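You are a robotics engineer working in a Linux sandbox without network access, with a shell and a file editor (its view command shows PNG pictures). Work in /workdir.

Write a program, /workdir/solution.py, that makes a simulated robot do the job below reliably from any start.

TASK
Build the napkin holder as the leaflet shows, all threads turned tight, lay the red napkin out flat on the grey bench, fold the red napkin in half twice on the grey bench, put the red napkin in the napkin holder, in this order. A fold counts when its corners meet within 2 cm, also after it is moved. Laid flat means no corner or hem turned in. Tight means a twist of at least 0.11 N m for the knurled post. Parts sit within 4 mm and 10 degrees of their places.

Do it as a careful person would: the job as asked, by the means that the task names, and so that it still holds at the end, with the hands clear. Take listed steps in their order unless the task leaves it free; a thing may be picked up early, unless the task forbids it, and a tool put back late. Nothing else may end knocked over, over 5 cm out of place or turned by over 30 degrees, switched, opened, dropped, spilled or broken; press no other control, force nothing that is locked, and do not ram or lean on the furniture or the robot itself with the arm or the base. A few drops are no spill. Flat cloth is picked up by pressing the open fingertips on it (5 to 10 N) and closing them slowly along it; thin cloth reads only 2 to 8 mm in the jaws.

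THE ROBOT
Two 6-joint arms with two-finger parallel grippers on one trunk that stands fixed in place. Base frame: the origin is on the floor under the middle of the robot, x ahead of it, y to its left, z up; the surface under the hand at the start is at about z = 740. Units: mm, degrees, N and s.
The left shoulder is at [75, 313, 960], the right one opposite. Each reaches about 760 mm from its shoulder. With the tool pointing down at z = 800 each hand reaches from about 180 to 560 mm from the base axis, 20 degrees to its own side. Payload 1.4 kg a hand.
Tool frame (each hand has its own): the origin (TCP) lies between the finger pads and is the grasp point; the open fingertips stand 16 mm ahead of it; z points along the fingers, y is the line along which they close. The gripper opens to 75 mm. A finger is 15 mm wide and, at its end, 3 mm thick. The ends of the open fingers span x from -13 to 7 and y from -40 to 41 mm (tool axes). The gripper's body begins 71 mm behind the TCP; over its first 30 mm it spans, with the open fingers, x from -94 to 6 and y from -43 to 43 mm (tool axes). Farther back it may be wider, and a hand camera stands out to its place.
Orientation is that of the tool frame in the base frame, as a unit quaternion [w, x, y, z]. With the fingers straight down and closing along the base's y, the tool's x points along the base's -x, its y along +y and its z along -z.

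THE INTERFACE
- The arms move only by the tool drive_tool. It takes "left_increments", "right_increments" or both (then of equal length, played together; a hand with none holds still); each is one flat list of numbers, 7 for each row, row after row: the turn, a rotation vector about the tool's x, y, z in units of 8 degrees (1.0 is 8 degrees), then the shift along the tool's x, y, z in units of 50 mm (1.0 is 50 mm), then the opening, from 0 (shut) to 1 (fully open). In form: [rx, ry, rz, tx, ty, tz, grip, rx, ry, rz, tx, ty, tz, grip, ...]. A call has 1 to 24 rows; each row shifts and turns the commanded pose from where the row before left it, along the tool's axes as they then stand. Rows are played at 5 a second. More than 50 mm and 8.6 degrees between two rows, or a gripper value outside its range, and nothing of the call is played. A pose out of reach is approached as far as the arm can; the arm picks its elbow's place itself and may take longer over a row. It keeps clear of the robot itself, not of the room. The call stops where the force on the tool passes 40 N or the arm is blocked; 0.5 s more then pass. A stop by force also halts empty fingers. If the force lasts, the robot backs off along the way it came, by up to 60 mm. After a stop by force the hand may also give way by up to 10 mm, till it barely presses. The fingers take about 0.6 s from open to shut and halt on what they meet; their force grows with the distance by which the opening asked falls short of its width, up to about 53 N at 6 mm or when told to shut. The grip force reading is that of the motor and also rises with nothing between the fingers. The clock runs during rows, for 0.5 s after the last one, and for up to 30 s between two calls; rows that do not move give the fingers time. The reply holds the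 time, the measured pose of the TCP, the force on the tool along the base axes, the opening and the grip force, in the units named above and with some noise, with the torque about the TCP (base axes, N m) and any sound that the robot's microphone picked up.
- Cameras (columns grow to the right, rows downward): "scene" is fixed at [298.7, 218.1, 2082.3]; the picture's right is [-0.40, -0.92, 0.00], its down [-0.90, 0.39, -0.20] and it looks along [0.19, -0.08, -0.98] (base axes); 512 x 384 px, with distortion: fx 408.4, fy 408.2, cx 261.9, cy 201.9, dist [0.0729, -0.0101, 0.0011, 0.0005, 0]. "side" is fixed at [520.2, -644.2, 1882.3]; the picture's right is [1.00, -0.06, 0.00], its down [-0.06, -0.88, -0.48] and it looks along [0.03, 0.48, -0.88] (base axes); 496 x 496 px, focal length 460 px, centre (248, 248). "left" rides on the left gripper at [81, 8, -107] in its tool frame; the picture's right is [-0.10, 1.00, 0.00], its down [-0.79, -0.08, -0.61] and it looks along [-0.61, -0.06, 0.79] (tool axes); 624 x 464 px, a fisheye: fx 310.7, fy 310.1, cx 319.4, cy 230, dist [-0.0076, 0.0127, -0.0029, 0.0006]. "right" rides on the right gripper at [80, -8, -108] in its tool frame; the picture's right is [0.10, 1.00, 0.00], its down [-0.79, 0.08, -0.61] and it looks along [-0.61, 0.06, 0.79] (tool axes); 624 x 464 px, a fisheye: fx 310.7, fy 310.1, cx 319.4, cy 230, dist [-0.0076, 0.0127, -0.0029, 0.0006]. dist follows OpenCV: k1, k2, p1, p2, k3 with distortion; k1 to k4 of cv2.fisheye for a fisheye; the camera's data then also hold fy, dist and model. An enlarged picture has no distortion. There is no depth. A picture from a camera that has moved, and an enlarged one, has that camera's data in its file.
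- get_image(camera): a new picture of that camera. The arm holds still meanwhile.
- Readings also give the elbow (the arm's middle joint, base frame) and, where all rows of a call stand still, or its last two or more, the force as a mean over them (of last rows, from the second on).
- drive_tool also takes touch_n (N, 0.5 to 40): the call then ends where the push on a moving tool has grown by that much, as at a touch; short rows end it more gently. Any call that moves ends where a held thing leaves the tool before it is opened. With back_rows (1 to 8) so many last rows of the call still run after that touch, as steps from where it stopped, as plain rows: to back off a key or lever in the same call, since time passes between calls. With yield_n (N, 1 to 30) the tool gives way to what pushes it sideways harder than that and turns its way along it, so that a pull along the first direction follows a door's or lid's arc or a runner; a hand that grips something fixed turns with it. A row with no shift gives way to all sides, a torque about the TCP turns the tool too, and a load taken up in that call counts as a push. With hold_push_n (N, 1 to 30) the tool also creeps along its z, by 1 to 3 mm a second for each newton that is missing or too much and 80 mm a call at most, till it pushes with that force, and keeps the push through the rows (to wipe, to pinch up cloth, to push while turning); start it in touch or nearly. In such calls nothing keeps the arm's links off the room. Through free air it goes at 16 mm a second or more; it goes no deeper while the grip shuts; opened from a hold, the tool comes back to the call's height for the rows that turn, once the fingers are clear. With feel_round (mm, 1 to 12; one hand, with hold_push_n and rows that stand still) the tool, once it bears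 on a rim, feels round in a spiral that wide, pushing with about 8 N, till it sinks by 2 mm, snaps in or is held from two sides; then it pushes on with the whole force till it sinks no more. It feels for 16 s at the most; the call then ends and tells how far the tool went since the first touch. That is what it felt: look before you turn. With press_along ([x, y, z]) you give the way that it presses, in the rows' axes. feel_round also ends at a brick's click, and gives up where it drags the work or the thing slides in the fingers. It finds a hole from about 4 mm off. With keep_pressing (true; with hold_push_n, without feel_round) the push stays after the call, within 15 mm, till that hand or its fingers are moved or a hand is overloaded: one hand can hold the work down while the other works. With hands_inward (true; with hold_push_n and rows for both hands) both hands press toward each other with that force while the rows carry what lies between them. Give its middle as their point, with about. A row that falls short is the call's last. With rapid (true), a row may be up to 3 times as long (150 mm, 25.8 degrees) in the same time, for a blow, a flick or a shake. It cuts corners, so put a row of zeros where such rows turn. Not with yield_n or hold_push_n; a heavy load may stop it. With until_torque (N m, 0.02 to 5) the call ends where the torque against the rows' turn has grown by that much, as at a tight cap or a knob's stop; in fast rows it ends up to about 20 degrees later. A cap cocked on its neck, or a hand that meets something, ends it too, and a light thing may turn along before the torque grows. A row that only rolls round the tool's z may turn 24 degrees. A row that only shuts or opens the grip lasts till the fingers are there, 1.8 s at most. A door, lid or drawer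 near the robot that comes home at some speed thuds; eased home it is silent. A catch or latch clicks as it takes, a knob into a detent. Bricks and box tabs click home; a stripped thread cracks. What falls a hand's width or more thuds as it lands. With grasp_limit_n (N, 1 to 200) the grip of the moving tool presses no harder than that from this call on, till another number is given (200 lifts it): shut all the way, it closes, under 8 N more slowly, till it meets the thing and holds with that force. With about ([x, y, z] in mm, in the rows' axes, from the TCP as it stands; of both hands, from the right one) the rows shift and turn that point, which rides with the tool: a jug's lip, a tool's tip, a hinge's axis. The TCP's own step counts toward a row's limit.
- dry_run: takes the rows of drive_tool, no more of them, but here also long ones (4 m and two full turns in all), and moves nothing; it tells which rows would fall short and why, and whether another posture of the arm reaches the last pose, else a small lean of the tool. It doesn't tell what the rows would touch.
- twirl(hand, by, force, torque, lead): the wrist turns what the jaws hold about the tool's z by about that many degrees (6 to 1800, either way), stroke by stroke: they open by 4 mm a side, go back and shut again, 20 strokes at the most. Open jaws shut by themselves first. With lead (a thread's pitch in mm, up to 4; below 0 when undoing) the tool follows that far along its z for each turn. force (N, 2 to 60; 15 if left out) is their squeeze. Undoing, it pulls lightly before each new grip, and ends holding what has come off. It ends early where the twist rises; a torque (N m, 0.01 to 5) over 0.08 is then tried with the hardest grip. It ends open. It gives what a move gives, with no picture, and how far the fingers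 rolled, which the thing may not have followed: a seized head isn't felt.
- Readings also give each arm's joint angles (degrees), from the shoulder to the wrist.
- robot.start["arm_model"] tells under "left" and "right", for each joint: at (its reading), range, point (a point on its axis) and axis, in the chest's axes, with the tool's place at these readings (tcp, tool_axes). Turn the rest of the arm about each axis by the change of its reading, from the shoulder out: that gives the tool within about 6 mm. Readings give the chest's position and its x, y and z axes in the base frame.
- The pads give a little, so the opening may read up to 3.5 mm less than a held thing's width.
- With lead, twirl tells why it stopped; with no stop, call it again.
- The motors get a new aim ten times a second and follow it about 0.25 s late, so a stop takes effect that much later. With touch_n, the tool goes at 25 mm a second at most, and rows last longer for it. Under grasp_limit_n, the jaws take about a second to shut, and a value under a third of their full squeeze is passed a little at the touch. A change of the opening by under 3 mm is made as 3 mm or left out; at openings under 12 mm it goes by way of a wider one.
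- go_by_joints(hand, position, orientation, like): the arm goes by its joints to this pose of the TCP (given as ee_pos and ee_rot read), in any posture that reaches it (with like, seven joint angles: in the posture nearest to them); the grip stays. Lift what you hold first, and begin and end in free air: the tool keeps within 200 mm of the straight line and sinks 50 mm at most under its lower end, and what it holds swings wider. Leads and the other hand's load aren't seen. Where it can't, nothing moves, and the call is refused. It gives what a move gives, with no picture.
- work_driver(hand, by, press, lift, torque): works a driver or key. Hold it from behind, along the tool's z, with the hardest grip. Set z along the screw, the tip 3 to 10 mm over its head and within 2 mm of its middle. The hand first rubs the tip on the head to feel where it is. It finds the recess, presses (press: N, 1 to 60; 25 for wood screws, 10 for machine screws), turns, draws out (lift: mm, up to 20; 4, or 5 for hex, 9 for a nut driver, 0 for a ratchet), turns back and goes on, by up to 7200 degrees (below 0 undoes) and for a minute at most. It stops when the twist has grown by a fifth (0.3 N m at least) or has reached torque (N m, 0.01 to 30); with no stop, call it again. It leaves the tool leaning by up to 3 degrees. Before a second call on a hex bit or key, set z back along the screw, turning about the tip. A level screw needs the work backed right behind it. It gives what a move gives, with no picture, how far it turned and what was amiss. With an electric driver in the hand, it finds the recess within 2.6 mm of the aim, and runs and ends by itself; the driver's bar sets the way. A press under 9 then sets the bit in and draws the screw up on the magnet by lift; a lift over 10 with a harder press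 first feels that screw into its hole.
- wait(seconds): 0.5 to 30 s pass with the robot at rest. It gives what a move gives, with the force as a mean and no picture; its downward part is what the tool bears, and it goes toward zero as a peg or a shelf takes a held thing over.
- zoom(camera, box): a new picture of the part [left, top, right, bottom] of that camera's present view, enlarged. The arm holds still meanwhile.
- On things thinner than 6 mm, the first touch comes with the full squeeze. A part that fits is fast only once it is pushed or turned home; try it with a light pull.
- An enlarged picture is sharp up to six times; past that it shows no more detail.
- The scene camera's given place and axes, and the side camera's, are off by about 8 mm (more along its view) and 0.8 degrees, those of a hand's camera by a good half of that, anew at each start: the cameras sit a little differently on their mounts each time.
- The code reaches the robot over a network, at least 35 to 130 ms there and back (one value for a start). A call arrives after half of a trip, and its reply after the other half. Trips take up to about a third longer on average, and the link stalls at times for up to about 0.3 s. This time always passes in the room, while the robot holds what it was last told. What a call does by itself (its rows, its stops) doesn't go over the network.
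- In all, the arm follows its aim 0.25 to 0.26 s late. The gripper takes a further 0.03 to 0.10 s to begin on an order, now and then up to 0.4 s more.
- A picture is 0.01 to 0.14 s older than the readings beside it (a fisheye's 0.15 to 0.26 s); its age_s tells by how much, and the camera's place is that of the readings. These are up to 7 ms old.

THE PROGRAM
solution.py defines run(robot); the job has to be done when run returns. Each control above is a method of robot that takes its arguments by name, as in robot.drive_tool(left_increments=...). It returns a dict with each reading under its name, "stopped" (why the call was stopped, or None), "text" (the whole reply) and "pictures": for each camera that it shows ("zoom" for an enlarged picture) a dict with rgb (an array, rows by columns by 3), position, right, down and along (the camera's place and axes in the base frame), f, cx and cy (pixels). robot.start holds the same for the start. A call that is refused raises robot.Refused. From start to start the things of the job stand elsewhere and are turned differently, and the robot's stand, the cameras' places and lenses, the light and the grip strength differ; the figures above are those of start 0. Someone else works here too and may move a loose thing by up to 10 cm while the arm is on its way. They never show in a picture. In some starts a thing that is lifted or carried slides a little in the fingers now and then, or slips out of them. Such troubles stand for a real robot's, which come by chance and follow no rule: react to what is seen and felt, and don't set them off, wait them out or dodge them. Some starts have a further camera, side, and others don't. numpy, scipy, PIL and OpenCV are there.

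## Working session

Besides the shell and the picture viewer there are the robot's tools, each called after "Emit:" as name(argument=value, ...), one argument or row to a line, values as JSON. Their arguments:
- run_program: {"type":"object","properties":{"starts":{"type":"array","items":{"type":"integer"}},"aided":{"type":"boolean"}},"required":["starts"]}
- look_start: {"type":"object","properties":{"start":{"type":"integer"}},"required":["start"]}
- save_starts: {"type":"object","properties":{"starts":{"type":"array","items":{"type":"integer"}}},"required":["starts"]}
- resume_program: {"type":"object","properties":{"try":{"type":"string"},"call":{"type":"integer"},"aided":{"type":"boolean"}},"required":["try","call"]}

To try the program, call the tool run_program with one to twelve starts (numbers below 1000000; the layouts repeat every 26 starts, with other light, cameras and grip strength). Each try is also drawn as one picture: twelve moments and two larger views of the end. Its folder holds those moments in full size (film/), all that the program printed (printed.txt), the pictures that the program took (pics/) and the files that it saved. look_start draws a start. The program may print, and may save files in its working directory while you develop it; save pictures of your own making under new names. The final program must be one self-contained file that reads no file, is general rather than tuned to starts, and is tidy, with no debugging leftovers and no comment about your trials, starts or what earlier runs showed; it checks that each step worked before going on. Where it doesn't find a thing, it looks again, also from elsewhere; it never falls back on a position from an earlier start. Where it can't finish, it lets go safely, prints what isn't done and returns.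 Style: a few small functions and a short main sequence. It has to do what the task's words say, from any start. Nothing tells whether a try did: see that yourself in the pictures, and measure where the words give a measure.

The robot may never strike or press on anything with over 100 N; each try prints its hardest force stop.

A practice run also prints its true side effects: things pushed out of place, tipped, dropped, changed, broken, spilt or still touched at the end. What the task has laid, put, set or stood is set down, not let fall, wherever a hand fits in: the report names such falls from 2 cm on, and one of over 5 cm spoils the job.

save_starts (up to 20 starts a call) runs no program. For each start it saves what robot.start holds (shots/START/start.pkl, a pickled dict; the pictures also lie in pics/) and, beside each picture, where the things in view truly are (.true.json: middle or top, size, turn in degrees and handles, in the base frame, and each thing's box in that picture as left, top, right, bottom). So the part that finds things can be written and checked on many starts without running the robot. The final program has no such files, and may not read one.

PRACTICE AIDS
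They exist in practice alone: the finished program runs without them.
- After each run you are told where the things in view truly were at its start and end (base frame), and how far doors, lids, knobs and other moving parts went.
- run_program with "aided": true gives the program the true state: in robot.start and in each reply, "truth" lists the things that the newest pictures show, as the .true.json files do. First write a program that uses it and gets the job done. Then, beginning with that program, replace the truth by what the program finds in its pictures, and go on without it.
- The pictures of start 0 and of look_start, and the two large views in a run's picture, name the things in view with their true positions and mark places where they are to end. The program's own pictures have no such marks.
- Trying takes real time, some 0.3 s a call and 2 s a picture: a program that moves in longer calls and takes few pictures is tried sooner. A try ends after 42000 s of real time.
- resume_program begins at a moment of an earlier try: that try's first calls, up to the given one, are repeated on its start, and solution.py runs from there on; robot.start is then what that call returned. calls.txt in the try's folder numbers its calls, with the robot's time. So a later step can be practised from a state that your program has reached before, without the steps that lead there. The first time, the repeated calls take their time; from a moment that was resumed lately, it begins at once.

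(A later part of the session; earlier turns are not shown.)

```bash
cd /workdir; ./py - <<'E'
from sub import sub
# 69
sub('f_assemble.py','''    rocking = [moved(hand.aim, 1.8 * i * Z) @ turn(Y, 2.5 * np.sin(i * np.pi / 2)) for i in range(1, 17)]''',
'''    rocking = [moved(hand.aim, 1.8 * i * Z) @ turn(Y, 2.5 * np.sin(i * np.pi / 2)) @ shift(y=4 * part.misses.any() * np.sin(i * np.pi / 3)) for i in range(1, 17)]''')
sub('f_assemble.py','''        part.misses += norm(part.kind.grips[:, :3, 3] - at(part.kind.grips[number])) < 7
''','''        part.missed(number)
''')
sub('f_assemble.py','''sight_board(room, hand.picture())[0] < 0.66):
        hand.follow(way[::-1])
        release(room, hand)
''','''sight_board(room, hand.picture())[0] < 0.8 - room.mishaps // 4 / 10):
        hand.follow(way[::-1])
        release(room, hand)
        part.missed(number)
''')
sub('e_parts.py','''    @property
    def middle(self):
        return carry(self.pose''','''    def missed(self, number):
        """Note that a grip, and those at the same spot, did not work."""
        self.misses += norm(self.kind.grips[:, :3, 3] - at(self.kind.grips[number])) < 7

    @property
    def middle(self):
        return carry(self.pose''')
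# 76
sub('f_assemble.py','''    return workable(room, holder, 22) * (1''','''    return workable(room, holder, max(10, 22 - 6 * room.mishaps)) * (1''')
sub('f_assemble.py','''BENCH_SIZE / 2 + 25).all() and all(''','''BENCH_SIZE / 2 + 25 + 6 * min(room.mishaps, 4)).all() and all(''')
# drag
sub('f_assemble.py','''def drag_holder(room, rating=roomy, least=0.0):''','''def pull_along(room, hand, grip, path):
    """Drag the gripped holder through poses. The hand turns as the holder is seen to, or else a finger would lever a rail out."""
    askew = 0.0
    for count, goal in enumerate([*path[1:], path[-1]] @ inv(path[0]) @ hand.pose, 1):
        hand.go(hand.corrected(pose(at(goal)) @ turn(Z, askew) @ pose(-at(goal)) @ goal, 0.9, 70), 12)
        place_holder(room, hand.pose @ inv(grip))
        if count % 2 == 0 and any(part.fast and part.kind is RAIL for part in room.parts):
            with contextlib.suppress(Mishap):
                sight_holder(room, hand.picture(), reaches=WIDE_SEARCH)
                askew += heading((room.holder @ grip @ inv(hand.pose))[:3, 0])
                print("   askew", count, round(askew, 1), hand.force)


def drag_holder(room, rating=roomy, least=0.0):''')
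sub('f_assemble.py','''        for goal in [*path[1:], path[-1]] @ inv(path[0]) @ hand.pose:
            hand.go(hand.corrected(goal, 0.9, 70), 12)
        place_holder(room, hand.pose @ inv(grip))
        hand.go(hand.pose)''','''        with contextlib.suppress(Mishap):
            pull_along(room, hand, inv(room.holder) @ hand.pose, path)
        hand.go(hand.pose)''')
sub('f_assemble.py','''def build_holder(room):''','''def fit_part(room, part):
    persist(room, f"fit a {part.kind.name}", lambda: fit_step(room, part), lambda: find_again(room, part))


def build_holder(room):''')
sub('f_assemble.py','''        persist(room, f"fit a {part.kind.name}", lambda: fit_step(room, part), lambda: find_again(room, part))''','''        fit_part(room, part)''')
sub('i_napkin.py','''    """Drag the holder, keeping it clear of the napkin."""
    frame, size = cloth.rectangle()
    room.heap = [Block(frame, (*size / 2, 0), 30)]
    try:
        drag_holder(room, rating, rating(room, room.holder) + 0.05)
''','''    """Drag the holder, keeping it clear of the napkin. A rail that is heard to come loose is fitted anew."""
    frame, size = cloth.rectangle()
    room.heap, room.rig.heard = [Block(frame, (*size / 2, 0), 30)], ""
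    try:
        drag_holder(room, rating, rating(room, room.holder) + 0.05)
        if "pop" in room.rig.heard.rpartition("snap")[2]:
            rail = min((part for part in room.parts if part.kind is RAIL), key=lambda part: norm(part.middle - at(room.rig.right.pose)))
            rail.fast = False
            fit_part(room, rail)
''')
sub('i_napkin.py','''        expect(room.rig.heard.count("pop") <= room.rig.heard.count("snap"), "it was heard to come loose")''',
'''        expect("pop" not in room.rig.heard.rpartition("snap")[2] and all(part.fast for part in room.parts), "it was heard to come loose")''')
sub('i_napkin.py','''    room.heap, room.rig.heard, folds = [], "", None''','''    room.heap, room.rig.heard, folds = [], "", None''')
# check_first
sub('i_napkin.py','''        expect(np.abs(cloth.rectangle()[1] - (NAPKIN / 2 + 5, NAPKIN)).max() < 14 and max(''','''        expect(np.all(np.abs(cloth.rectangle()[1] - (NAPKIN / 2 + 5, NAPKIN + 2)) < (14, 17)) and max(''')
# stow
sub('i_napkin.py','''    ahead = max((room.holder @ turn(Z, yaw) for yaw in (0, 90, 180, 270)), key=lambda frame: frame[0, 0])
    return plan_scoop(room, pinches, [ahead @ turn(Z, by) @ shift(-back, 0, HOLDER_TOP + 2) for by in (0, 8, -8) for back in (63, 72)], STOW_PULL)''',
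'''    ways = (0, STOW_PULL, (63, 72)), (180, STOW_PULL, (63, 72)), (90, RELAY_PULL, (85, 75)), (270, RELAY_PULL, (72, 63))
    yaw, pull, backs = max(ways, key=lambda way: (room.holder @ turn(Z, way[0]))[0, 0])
    return plan_scoop(room, pinches, [room.holder @ turn(Z, yaw + by) @ shift(-back, 0, HOLDER_TOP + 2) for by in (0, 8, -8) for back in backs], pull)''')
E
python3 build.py tests/hooks.py tests/full0.py; cd dev; cat stowlog.py; ../py stowlog.py 168 | cut -c1-200; ../py stowlog.py 167 | cut -c1-200; cat f2chk.py | head -30
```

```text
from fake import *
import glob
for d in sorted(sum([glob.glob(f'/workdir/runs/{r}_start*') for r in sys.argv[1:]],[])):
    run=d.split('/')[-1]; txt=open(d+'/log.txt').read(); st=open(d+'/story.txt').read()
    for m in re.finditer(r'(?=\b(\d+):<(\d+)>(?: e\d+)?(?: drag)? (STOW|R) (\d+):[<(](\d+))',st):
        out=[]
        for n in (m[1],m[4]):
            try: v=kept(run,'n%02d'%int(n)); c=cl(run,'n%02d'%int(n))
            except Exception as e: out.append('?'); continue
            tc=np.array(v.truth[0]['own_corners'])+v.off
            inward=c.side(v.ways[0] if hasattr(v,'ways') else X[:2]); o=c.side(square_to(inward[0])*np.sign(square_to(inward[0])@(tc[:,:2].mean(0)-c.centre)))
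            p=np.c_[(tc[:,:2]-inward[1])@inward[0]+inward[2],(tc[:,:2]-o[1])@o[0]+o[2],tc[:,2]-getattr(v,'level',742)]
            out.append(' x'+''.join('%4.0f'%a for a in p[:,0])+' y'+''.join('%4.0f'%a for a in p[:,1])+' z'+''.join('%3.0f'%a for a in p[:,2]))
        print(run[:3],run[9:],m[1],m[3][0],m[2],'>',m[5],'|'.join(out),c.centre.round(), 'L' if o[0][1]>0 else 'R')
168 210 9 S 14 > 7  x 188 189 187 175 y 192 189 186 188 z  0  1  2 -1| x 185 186 185 184 y 193 190 187 186 z  0  1  3 -1 [ 430. -215.] L
168 62 16 R 36 > 35  x 188 195 196 174 y 186 201 184 172 z  5 -1 -1 -2| x 196 198 192 175 y 175 205 185 177 z  5 -1 -1 -2 [417.   2.] L
168 67 8 R 14 > 21  x 193 196 192 183 y 194 189 182 185 z -1  1  6 -1| x 191 197 192 182 y 206 186 186 200 z -1  1  5 -1 [428.  11.] L
168 67 23 S 17 > 8  x 189 179 187 194 y 189 184 186 189 z -1 -1  6  0| x 188 184 118 114 y 190 186 196 192 z  4 -1  3 13 [ 460. -267.] L
168 73 12 S 12 > 2  x 192 186 186 190 y 193 183 184 186 z  1  2 -1  0| x 188 108 186 187 y 192 112 188 189 z  3  1 -1  0 [ 423. -270.] L
168 74 37 S 12 > 3  x 177 186 187 182 y 184 188 189 187 z -1 -1  0  2| x 184 185 187  78 y 188 193 189 154 z -1  0  0 10 [ 451. -191.] L
168 75 22 S 10 > 9  x 189 190 186 181 y 191 191 183 187 z -1  0  3 -1| x 191 192 188 185 y 194 192 187 194 z -1  2  4 -1 [ 447. -238.] L
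167 52 24 S 20 > 37  x 180 183 197 197 y 186 187 189 188 z -1 13  0 -1| x 175 177 196 189 y 191 162 189 187 z -1 22  9 -1 [ 477. -297.] L
167 53 49 R 30 > 19  x 187 191 187 170 y 198 185 180 203 z -1 -1 11  0| x 181 186 186 173 y 193 185 181 187 z -1 -1 11 -1 [410.  82.] L
167 53 50 R 19 > 17  x 181 186 186 173 y 193 185 181 187 z -1 -1 11 -1| x 185 187 186 175 y 193 186 182 187 z -1 -1 11 -1 [409.  75.] L
167 53 51 S 17 > 27  x 185 187 186 175 y 193 186 182 187 z -1 -1 11 -1| x 173 186 193 169 y 198 189 182 190 z -1 -1  8 -1 [ 454. -299.] L
167 57 10 S 10 > 41  x 188 188 185 179 y 192 187 190 191 z -1  1  3 -1| x 151 184 179 144 y 188 188 193 192 z  0 10 12  0 [ 499. -256.] L
167 58 12 S 12 > 10  x 193 191 181 190 y 185 187 186 185 z  2  0 -1  3| x 195 195 185 191 y 185 184 184 188 z  2 -1 -1  2 [ 434. -300.] R
167 59 12 S 16 > 17  x 185 190 187 176 y 191 189 187 192 z -1 -1 10 -1| x 180 185 180 170 y 192 189 190 191 z -1  2 13 -1 [ 387. -303.] L
167 61 12 S 18 > 23  x 189 176 188 192 y 187 190 190 184 z  2 -1  0  0| x 187 175 184 190 y 180 196 197 179 z  9 -1  1  5 [ 463. -278.] R
167 61 34 S 21 > 34  x 174 184 194 191 y 176 172 181 177 z -1  3  4  0| x 168 184 197 194 y 194 176 175 173 z  5  5  3 -1 [ 370. -385.] R
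167 71 34 S 16 > 22  x 189 191 191 176 y 184 185 188 187 z  8  0 -1 -1| x 188 191 180 169 y 190 187 197 193 z  4 -1 -1 -1 [ 416. -269.] L
167 77 18 S 14 > 15  x 190 190 187 178 y 192 188 180 188 z -1  0  6 -1| x 190 187 185 175 y 190 191 182 186 z -1 -1  8 -1 [ 460. -214.] L
from fake import *
def ckn(run,name): return int(re.search(rf'checkpoint {name}: call (\d+)',open(f'/workdir/runs/{run}/log.txt').read())[1])
def load(it):
    s,name=it.split('/'); run='167_start'+s
    room=setup(run,ckn(run,name)); c=cl(run,name); v=kept(run,name); f=object.__new__(Folds); room.mishaps=0
    if hasattr(v,'ways'):
        f.inward,f.opened=v.ways; ws=[f.opened,square_to(f.opened),-f.opened,-square_to(f.opened)]
        f.brim=lambda c,w,a=0.: c.margin(w,a)-v.own[np.argmax(np.array(ws)@w)]
    return room,c,f
if __name__=='__main__':
  for it in sys.argv[1:]:
    room,c,f=load(it); brim,closed=middle_pinches(c,f.opened,(8,10))
    P=brim._replace(opening=48, tilt=-0.6, brim=True, leans=(20, 27)), closed._replace(opening=48, tilt=-0.6)
    print(it,brim.place.round(),closed.place.round(),round(heading(f.opened)))
    span=norm(P[0].place-P[1].place)
    for wanted in ((400,140),(400,110),(390,10),(450,10)):
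        m=free_place(room,(NAPKIN/2,span+55),heading(room.bench[:,0]),wanted)
        d=Drape(room,[[p] for p in P],m[:2,0],m@shift(PINCH_OPENING/2-NAPKIN/4),FOLD_PULL,span).plan()
        print('   ',wanted,at(m)[:2],round(d.cost,1),[len(d.ways(h,h.side*np.sign(d.stops[:,1,1].sum()))) for h in room.rig.hands])
```

```bash
cd /workdir/dev; sed -i "s|s,name=it.split('/'); run='167_start'+s|*r,s,name=it.split('/'); run=(r[0] if r else '167')+'_start'+s|" f2chk.py; cat > retw.py <<'E'
from f2chk import *
for it in '168/64/n13 168/64/n26 168/74/n24 168/211/n10 168/72/n13 168/210/n07 168/73/n08 168/75/n20'.split():
    room,c,f=load(it); out=[]
    opened, middle, half = c.side(f.opened)
    for a in (115,90,70):
        places = [c.edge(middle - half * opened + aside * square_to(opened), -opened) + 45 * opened for aside in (a, -a)]
        t=Tweak(room, [Pinch(place, opened, opening=34, press=9, tilt=0.5, drift=0.8) for place in places]).plan(); out.append(round(t.cost,1))
    place=c.edge(middle - half * opened, -opened) + 45 * opened
    out.append([round(Tweak(room,[Pinch(place, opened, opening=34, press=9, tilt=0.5, drift=0.8)]).plan(h).cost,1) for h in room.rig.hands])
    print(it,middle.round(),round(heading(opened)),out)
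E
../py retw.py; cd ..; grep -h -o "F [0-9]*:([0-9,]*) b[-0-9,]* w [^F]*F [0-9]*:[^ ]*" runs/16[78]_start*/story.txt | sed 's/[0-9]*://g; s/\[[^]]*\]//g'
```

```text
168/64/n13 [407.  92.] 64 [inf, inf, inf, [np.float64(0.0), np.float64(0.0)]]
168/64/n26 [411.  86.] 64 [inf, inf, inf, [np.float64(0.0), np.float64(0.0)]]
168/74/n24 [451.  25.] 65 [inf, np.float64(35.6), inf, [np.float64(0.6), np.float64(0.0)]]
168/211/n10 [443.  27.] -69 [np.float64(13.8), np.float64(32.8), np.float64(28.6), [np.float64(0.0), np.float64(1.6)]]
168/72/n13 [409.  13.] -70 [np.float64(18.7), inf, np.float64(22.3), [np.float64(0.0), np.float64(0.6)]]
168/210/n07 [434.  31.] 66 [np.float64(17.1), inf, inf, [np.float64(0.6), np.float64(0.0)]]
168/73/n08 [398. -46.] 67 [np.float64(11.7), np.float64(17.6), np.float64(15.6), [np.float64(1.6), np.float64(0.0)]]
168/75/n20 [400.  44.] 63 [inf, inf, inf, [np.float64(0.0), np.float64(0.0)]]
F (1,14) b0,1,-0 w (12,20) b10,8,7 T (11,19) b11,7,5 F <20>
F (1,6) b-2,-0,-1 w (1,7) b-2,6,0 T (2,8) b-1,3,0 F <37>
F (2,5) b0,-0,-0 w (7,12) b8,9,5 T (7,12) b8,5,5 F <15>
F (5,12) b-1,0,-1 w (9,14) b4,5,-0 T (9,13) b5,4,-1 F <30>
F (5,5) b1,1,-1 w (5,8) b5,5,1 T (5,7) b6,5,2 F <10>
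F (2,5) b0,0,-0 w (9,10) b7,10,8 T (7,11) b6,10,8 F <12>
F (5,7) b-0,1,-2 w (9,9) b6,8,3 T (8,8) b6,9,2 F <16>
F (4,6) b1,2,-1 w (5,11) b9,12,11 T (5,11) b9,12,10 F <18>
F (2,4) b-1,1,1 w (11,15) b9,10,12 T (11,15) b8,10,12 F <21>
F (5,5) b-0,-3,1 w (7,13) b4,10,3 T (7,12) b3,11,3 F <22>
F (2,4) b0,1,-1 w (12,16) b10,10,8 T (12,16) b10,8,7 F <16>
F (3,7) b-0,-0,-1 w (3,7) b0,1,-1 w (15,18) b14,18,8 T (14,16) b11,17,7 F <14>
F (1,7) b0,-1,0 w (9,11) b10,10,6 T (9,11) b10,10,4 F <14>
F (5,12) b-2,1,1 w (11,14) b1,6,7 T  (11,14) b1,5,7 F <16>
F (5,10) b-2,-1,1 w (21,24) b15,13,13 T (20,24) b15,13,14 F <36>
F (1,10) b0,0,1 w (8,10) b1,4,8 T (8,11) b0,2,7 F 31
F (3,6) b0,1,-0 w (9,11) b9,12,9 T (9,11) b10,12,8 F <14>
F (7,7) b1,1,-1 w (11,12) b8,10,7 T (10,12) b8,9,7 F <17>
F (5,15) b1,1,-1 w (8,13) b8,5,1 T (9,13) b8,6,3 F <47>
F (8,15) b-2,1,-1 w (16,19) b7,7,6 T (15,19) b9,7,6 F <12>
F (2,5) b-0,0,-0 w (9,9) b3,8,6 T (9,9) b5,8,6 F <12>
F (3,10) b-1,-0,-2 w (9,17) b12,13,12 T (8,17) b10,12,10 F <10>
```

```bash
cd /workdir; ./py - <<'E'
from sub import sub
sub('i_napkin.py','''    opened, middle, half = cloth.side(folds.opened)
    places = [cloth.edge(middle - half * opened + aside * square_to(opened), -opened) + 45 * opened for aside in (115, -115)]
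    return Tweak(room, [Pinch(place, opened, opening=34, press=9, tilt=0.5, drift=0.8) for place in places]).plan()
''','''    """With both hands if they reach, or else with one at the middle."""
    opened, middle, half = cloth.side(folds.opened)
    places = [cloth.edge(middle - half * opened + aside * square_to(opened), -opened) + 45 * opened for aside in (0, 115, -115)]
    one, *both = [Pinch(place, opened, opening=34, press=9, tilt=0.5, drift=0.8) for place in places]
    tweak = Tweak(room, both).plan()
    return tweak if tweak.grips else min((Tweak(room, [one]).plan(hand) for hand in room.rig.hands), key=lambda tweak: tweak.cost)
''')
sub('i_napkin.py','''    if "t" not in moves and folds.brim(cloth, folds.opened) < 5 - len(moves):''','''    if folds.brim(cloth, folds.opened) < 6 - len(moves):''')
E
for r in 141 154 167 168; do for d in runs/${r}_start*; do s=${d##*start}; if [ -f $d/story.txt ]; then echo "$r $s L$((s%26)) $(sed 's/BUILT\([0-9]*\).*/BUILT\1/' $d/story.txt | cut -c1-260)"; fi; done; done | sort -t L -k2 -n; ls -d runs/*_start{18,44,70,96} 2>/dev/null
```

```text
141 26 L0 drag BUILT15
167 52 L0 drag BUILT16
141 27 L1 [a post is nowhere to be seen] [a post is nowhere to be seen] drag [the left hand missed a post] [the left hand is blocked] [the left hand is blocked] [the left hand is blocked] [the left hand is blocked] [the left hand is blocked] [the left hand is blocked] [
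167 53 L1 drag [a rail does not snap in] [a rail does not snap in] [a rail does not snap in] BUILT25
141 28 L2 drag [a post slipped out of the le] [a rail does not snap in] BUILT19
168 210 L2 drag BUILT18
141 29 L3 drag [a rail has shifted in the ri] [a rail does not come up as i] [the left hand missed a rail] BUILT18
168 211 L3 drag BUILT17
141 30 L4 drag BUILT14
167 56 L4 drag [a post is not where it was] [a post is nowhere to be seen] [a post is nowhere to be seen] [a post is nowhere to be seen] [a post is nowhere to be seen] [a post is nowhere to be seen] [a post is nowhere to be seen] [a post is nowhere to be seen] [a post i
141 31 L5 drag BUILT14
167 57 L5 drag BUILT16
141 32 L6 drag [a rail slipped out of the le] [a name plate does not go int] [a name plate does not go int] [a name plate does not go int] [the right hand does not see ] BUILT25
167 58 L6 drag BUILT18
141 33 L7 drag [a rail has shifted in the ri] [a rail does not snap in] BUILT21
167 59 L7 drag BUILT17
154 34 L8 drag [no free way for the left han] [no free way for the left han] BUILT23
168 60 L8 drag [the right hand cannot reach ] [no free way for the left han] [no free way for the left han] [no free way for the left han] [no free way for the left han] [no free way for the left han] [no free way for the left han] [no free way for the left han] [no fre
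141 35 L9 BUILT13
167 61 L9 drag BUILT20
154 36 L10 [a rail does not snap in] [a rail has shifted in the ri] [a rail does not come up as i] [a rail does not snap in] [a rail has shifted in the ri] BUILT32
168 62 L10 BUILT19
141 37 L11 drag BUILT13
154 38 L12 drag BUILT19
168 64 L12 drag [a rail has shifted in the ri] BUILT20
141 39 L13 drag [the left hand missed a post] [the left hand missed a post] [the left hand missed a post] BUILT16
167 65 L13 drag [the left hand missed a post] [the left hand missed a post] [the left hand missed a post] [the left hand missed a post] [the left hand missed a post] [the left hand missed a post] [the left hand missed a post] [the left hand missed a post] [the left hand 
154 40 L14 drag [a rail is not where it was] [no hand can get at a rail] [a rail is not where it was] [a rail is not where it was] [a rail is not where it was] [a rail is not where it was] [a rail is not where it was] [a rail is not where it was] [a rail is not where it 
167 66 L14 drag [a rail has shifted in the ri] [a name plate does not go int] [a name plate slipped out of ] [no hand can get at a name pl] [a name plate is nowhere to b] [no hand can get at a name pl] [no hand can get at a name pl] [a name plate is not where it] [no han
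154 41 L15 drag [a rail has shifted in the ri] BUILT26
168 67 L15 drag BUILT18
141 42 L16 drag BUILT14
167 68 L16 drag BUILT15
154 43 L17 drag [a rail does not come up as i] BUILT21
168 69 L17 drag [a rail does not come up as i] [the right hand does not see ] [a rail is not where it was] [a rail is nowhere to be seen] [a rail is nowhere to be seen] [a rail is nowhere to be seen] [a rail is nowhere to be seen] [a rail is nowhere to be seen] [a rail i
154 45 L19 [a post is nowhere to be seen] [a post is nowhere to be seen] [a post is nowhere to be seen] [a post is nowhere to be seen] END | 10min
167 71 L19 [no hand can get at a post] [the left hand missed a post] [no hand can get at a post] BUILT18
154 46 L20 drag [a rail does not come up as i] [a rail does not come up as i] BUILT22
168 72 L20 drag drag [a rail does not snap in] [a rail has shifted in the ri] [a rail has shifted in the ri] BUILT25
154 47 L21 drag BUILT17
168 73 L21 drag BUILT17
154 48 L22 drag BUILT19
168 74 L22 drag [the right hand cannot reach ] [the right hand cannot reach ] BUILT19
154 49 L23 drag BUILT19
168 75 L23 drag [the right hand does not see ] [the right hand does not see ] BUILT19
154 50 L24 drag [a rail does not snap in] [a rail has shifted in the ri] BUILT27
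168 76 L24 drag [the holder cannot be brought] drag [the holder cannot be brought] drag [the holder cannot be brought] drag [the holder cannot be brought] drag [the holder cannot be brought] drag [the holder cannot be brought] drag [the holder cannot be brought] drag [th
167 77 L25 drag BUILT16
runs/007_start18
runs/058_start18
```

```bash
cd /workdir; tail -25 runs/058_start18/log.txt | cut -c1-170; ls tests; ls shots/18/pics
```

```text
   t86 post 0.76 a7
[checkpoint fit a post: call 541]
   pick right -1.0113763171859702 2113 38.8
   t87 post 0.91 a0
       no truth
   pick right -1.5425698992684431 2113 38.8
   t88 post 0.97 a0
[checkpoint fit a post: call 553]
   t89 post 0.82 a2
[checkpoint fit a post: call 562]
Traceback (most recent call last):
  File "solution.py", line 2326, in run
    try: f(_Log(robot))
         ~^^^^^^^^^^^^^
  File "solution.py", line 2426, in run
    build_holder(room)
    ~~~~~~~~~~~~^^^^^^
  File "solution.py", line 1987, in build_holder
    persist(room, f"fit a {part.kind.name}", lambda: fit_step(room, part), lambda: find_again(room, part))
    ~~~~~~~^^^^^^^^^^^^^^^^^^^^^^^^^^^^^^^^^^^^^^^^^^^^^^^^^^^^^^^^^^^^^^^^^^^^^^^^^^^^^^^^^^^^^^^^^^^^^^^
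  File "solution.py", line 1978, in persist
    raise Failed(f"I could not {what}")
<run_path>.Failed: I could not fit a post

EXC Failed('I could not fit a post') ['run:2326', 'run:2426', 'build_holder:1987', 'persist:1978']
air1.py
asm1.py
asm2.py
batch1.py
batch2.py
c1.py
calib.py
close.py
cloth0.py
cloth1.py
cloth2.py
cloth3.py
cloth_common.py
common.py
common_old.py
d1.py
d2.py
d3.py
dry1.py
dry2.py
dry3.py
edgelab.py
fakefeed.py
find1.py
flat1.py
flat2.py
flat3.py
flat4.py
fling1.py
fold1.py
fold2.py
fold3.py
fold4.py
fold5.py
full0.py
hang.py
hooks.py
iron1.py
l1.py
lab0.py
lab1.py
lab2.py
look3.py
meet1.py
meetlab.py
ob1.py
ob2.py
ob3.py
ob4.py
outback.py
pinch1.py
pinch2.py
pinchlab.py
pl.py
shake1.py
side1.py
smoke.py
spread1.py
stow1.py
stow2.py
survey.py
t1.py
t10.py
t11.py
t12.py
t13.py
t2.py
t3.py
t4.py
t5.py
t6.py
t7.py
t7c.py
t8.py
t8c.py
t9.py
twolab.py
twolab1.py
twolab2.py
w1.py
wipe.py
000_left.json
000_left.png
000_left.true.json
000_right.json
000_right.png
000_right.true.json
000_scene.json
000_scene.png
000_scene.true.json
000_side.json
000_side.png
000_side.true.json
```

View /workdir/runs/058_start18/film.png

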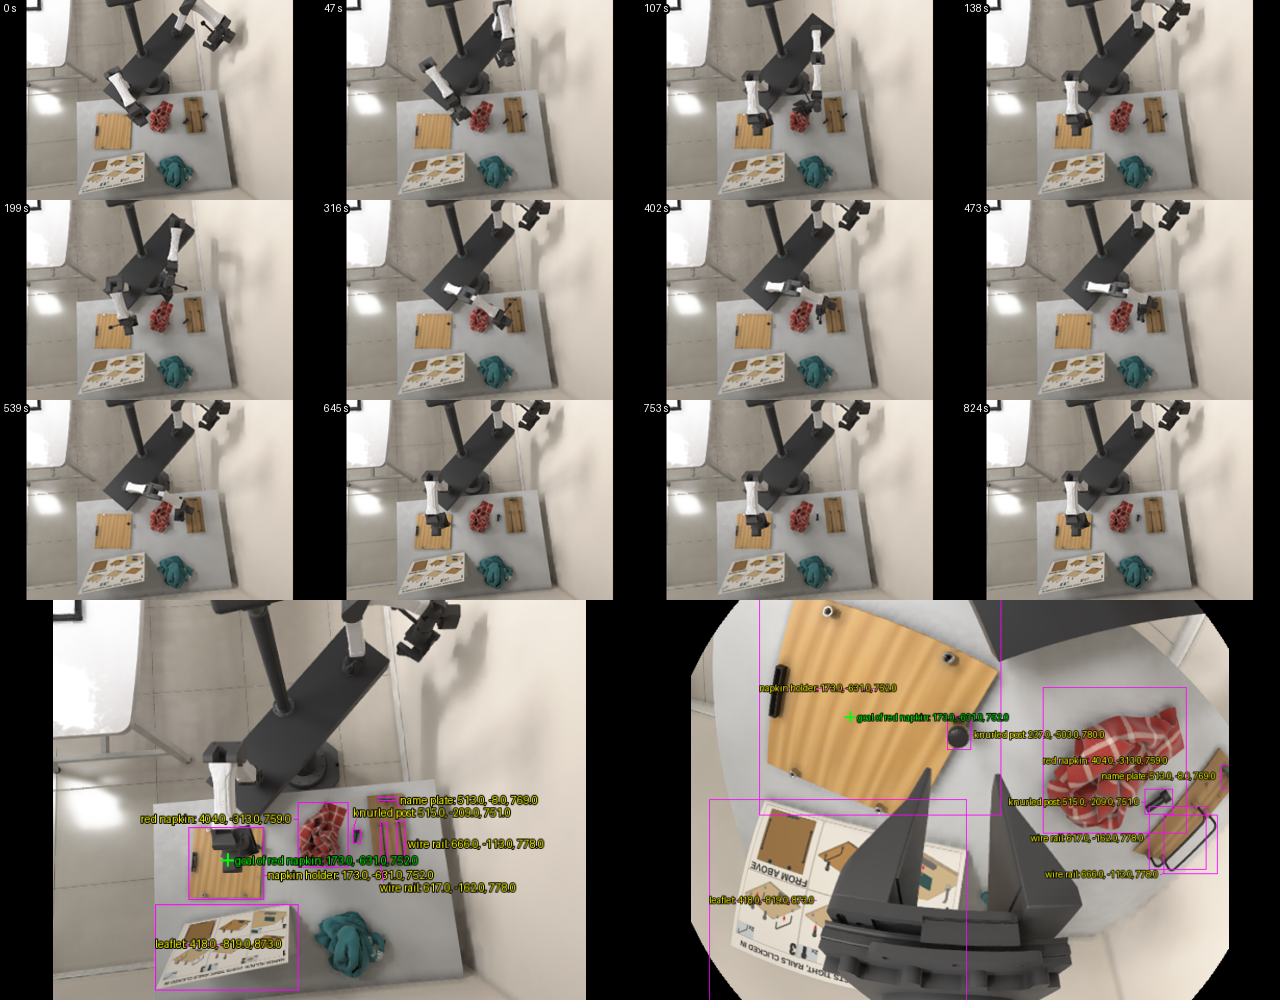

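```bash
cd /workdir; cat >> tests/hooks.py <<'E'
_pull_along = pull_along
def pull_along(room, hand, grip, path):
    _pull_along(room, hand, grip, path)
    if start_no() in (84, 167, 82) and all(p.fast for p in room.parts) and 'twisted' not in cur:
        cur['twisted'] = 1; a = hand.aim
        for by in (8, 14, 20, 10, 0, -8, -14, -20, -10, 0):
            if 'pop' in room.rig.heard: break
            with contextlib.suppress(Mishap): hand.go(pose(at(a)) @ turn(Z, by) @ pose(-at(a)) @ a)
        tell('TWIST' + '-pop' * ('pop' in room.rig.heard)); place_holder(room, hand.pose @ inv(grip))
E
./py dev/labsmoke.py 54 tests/hooks.py tests/full0.py tests/smoke.py 2>&1 | tail -8 | cut -c1-600; python3 build.py tests/hooks.py tests/full0.py; ls hot.py stop 2>&1
```

```text
1:99 FLAT0 2:99 F 3:(5,8) b1,0,-0 w 4:(6,10) b3,14,1 T 5:(5,11) b4,13,1 F 6:<14> e14 drag [the holder is not where it w] 7:<14> e14 drag [the holder is not where it w] 8:<14> e14 drag [the holder is not where it w] 9:<14> e14 R 10:<17> e12 drag [the holder is not where it w] 11:<17> e12 drag [the holder is not where it w] 12:<17> e12 R20 13:<17> e12 drag [the holder is not where it w] 14:<17> e12 drag [the holder is not where it w] 15:<17> e12 R20 16:<17> e12 drag [the holder is not where it w] 17:<17> e12 drag [the holder is not where it w] 18:<17> e12 R20 19:<17> e12 drag [the holder is not 

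1:99 FLAT0 2:99 F 3:(5,8) b1,0,-0 w 4:(6,10) b3,14,1 T 5:(5,11) b4,13,1 F 6:<14> e14 drag [the holder is not where it w] 7:<14> e14 drag [the holder is not where it w] 8:<14> e14 drag [the holder is not where it w] 9:<14> e14 R 10:<17> e12 drag [the holder is not where it w] 11:<17> e12 drag [the holder is not where it w] 12:<17> e12 R20 13:<17> e12 drag [the holder is not where it w] 14:<17> e12 drag [the holder is not where it w] 15:<17> e12 R20 16:<17> e12 drag [the holder is not where it w] 17:<17> e12 drag [the holder is not where it w] 18:<17> e12 R20 19:<17> e12 drag [the holder is not 

ls: cannot access 'hot.py': No such file or directory
ls: cannot access 'stop': No such file or directory
```

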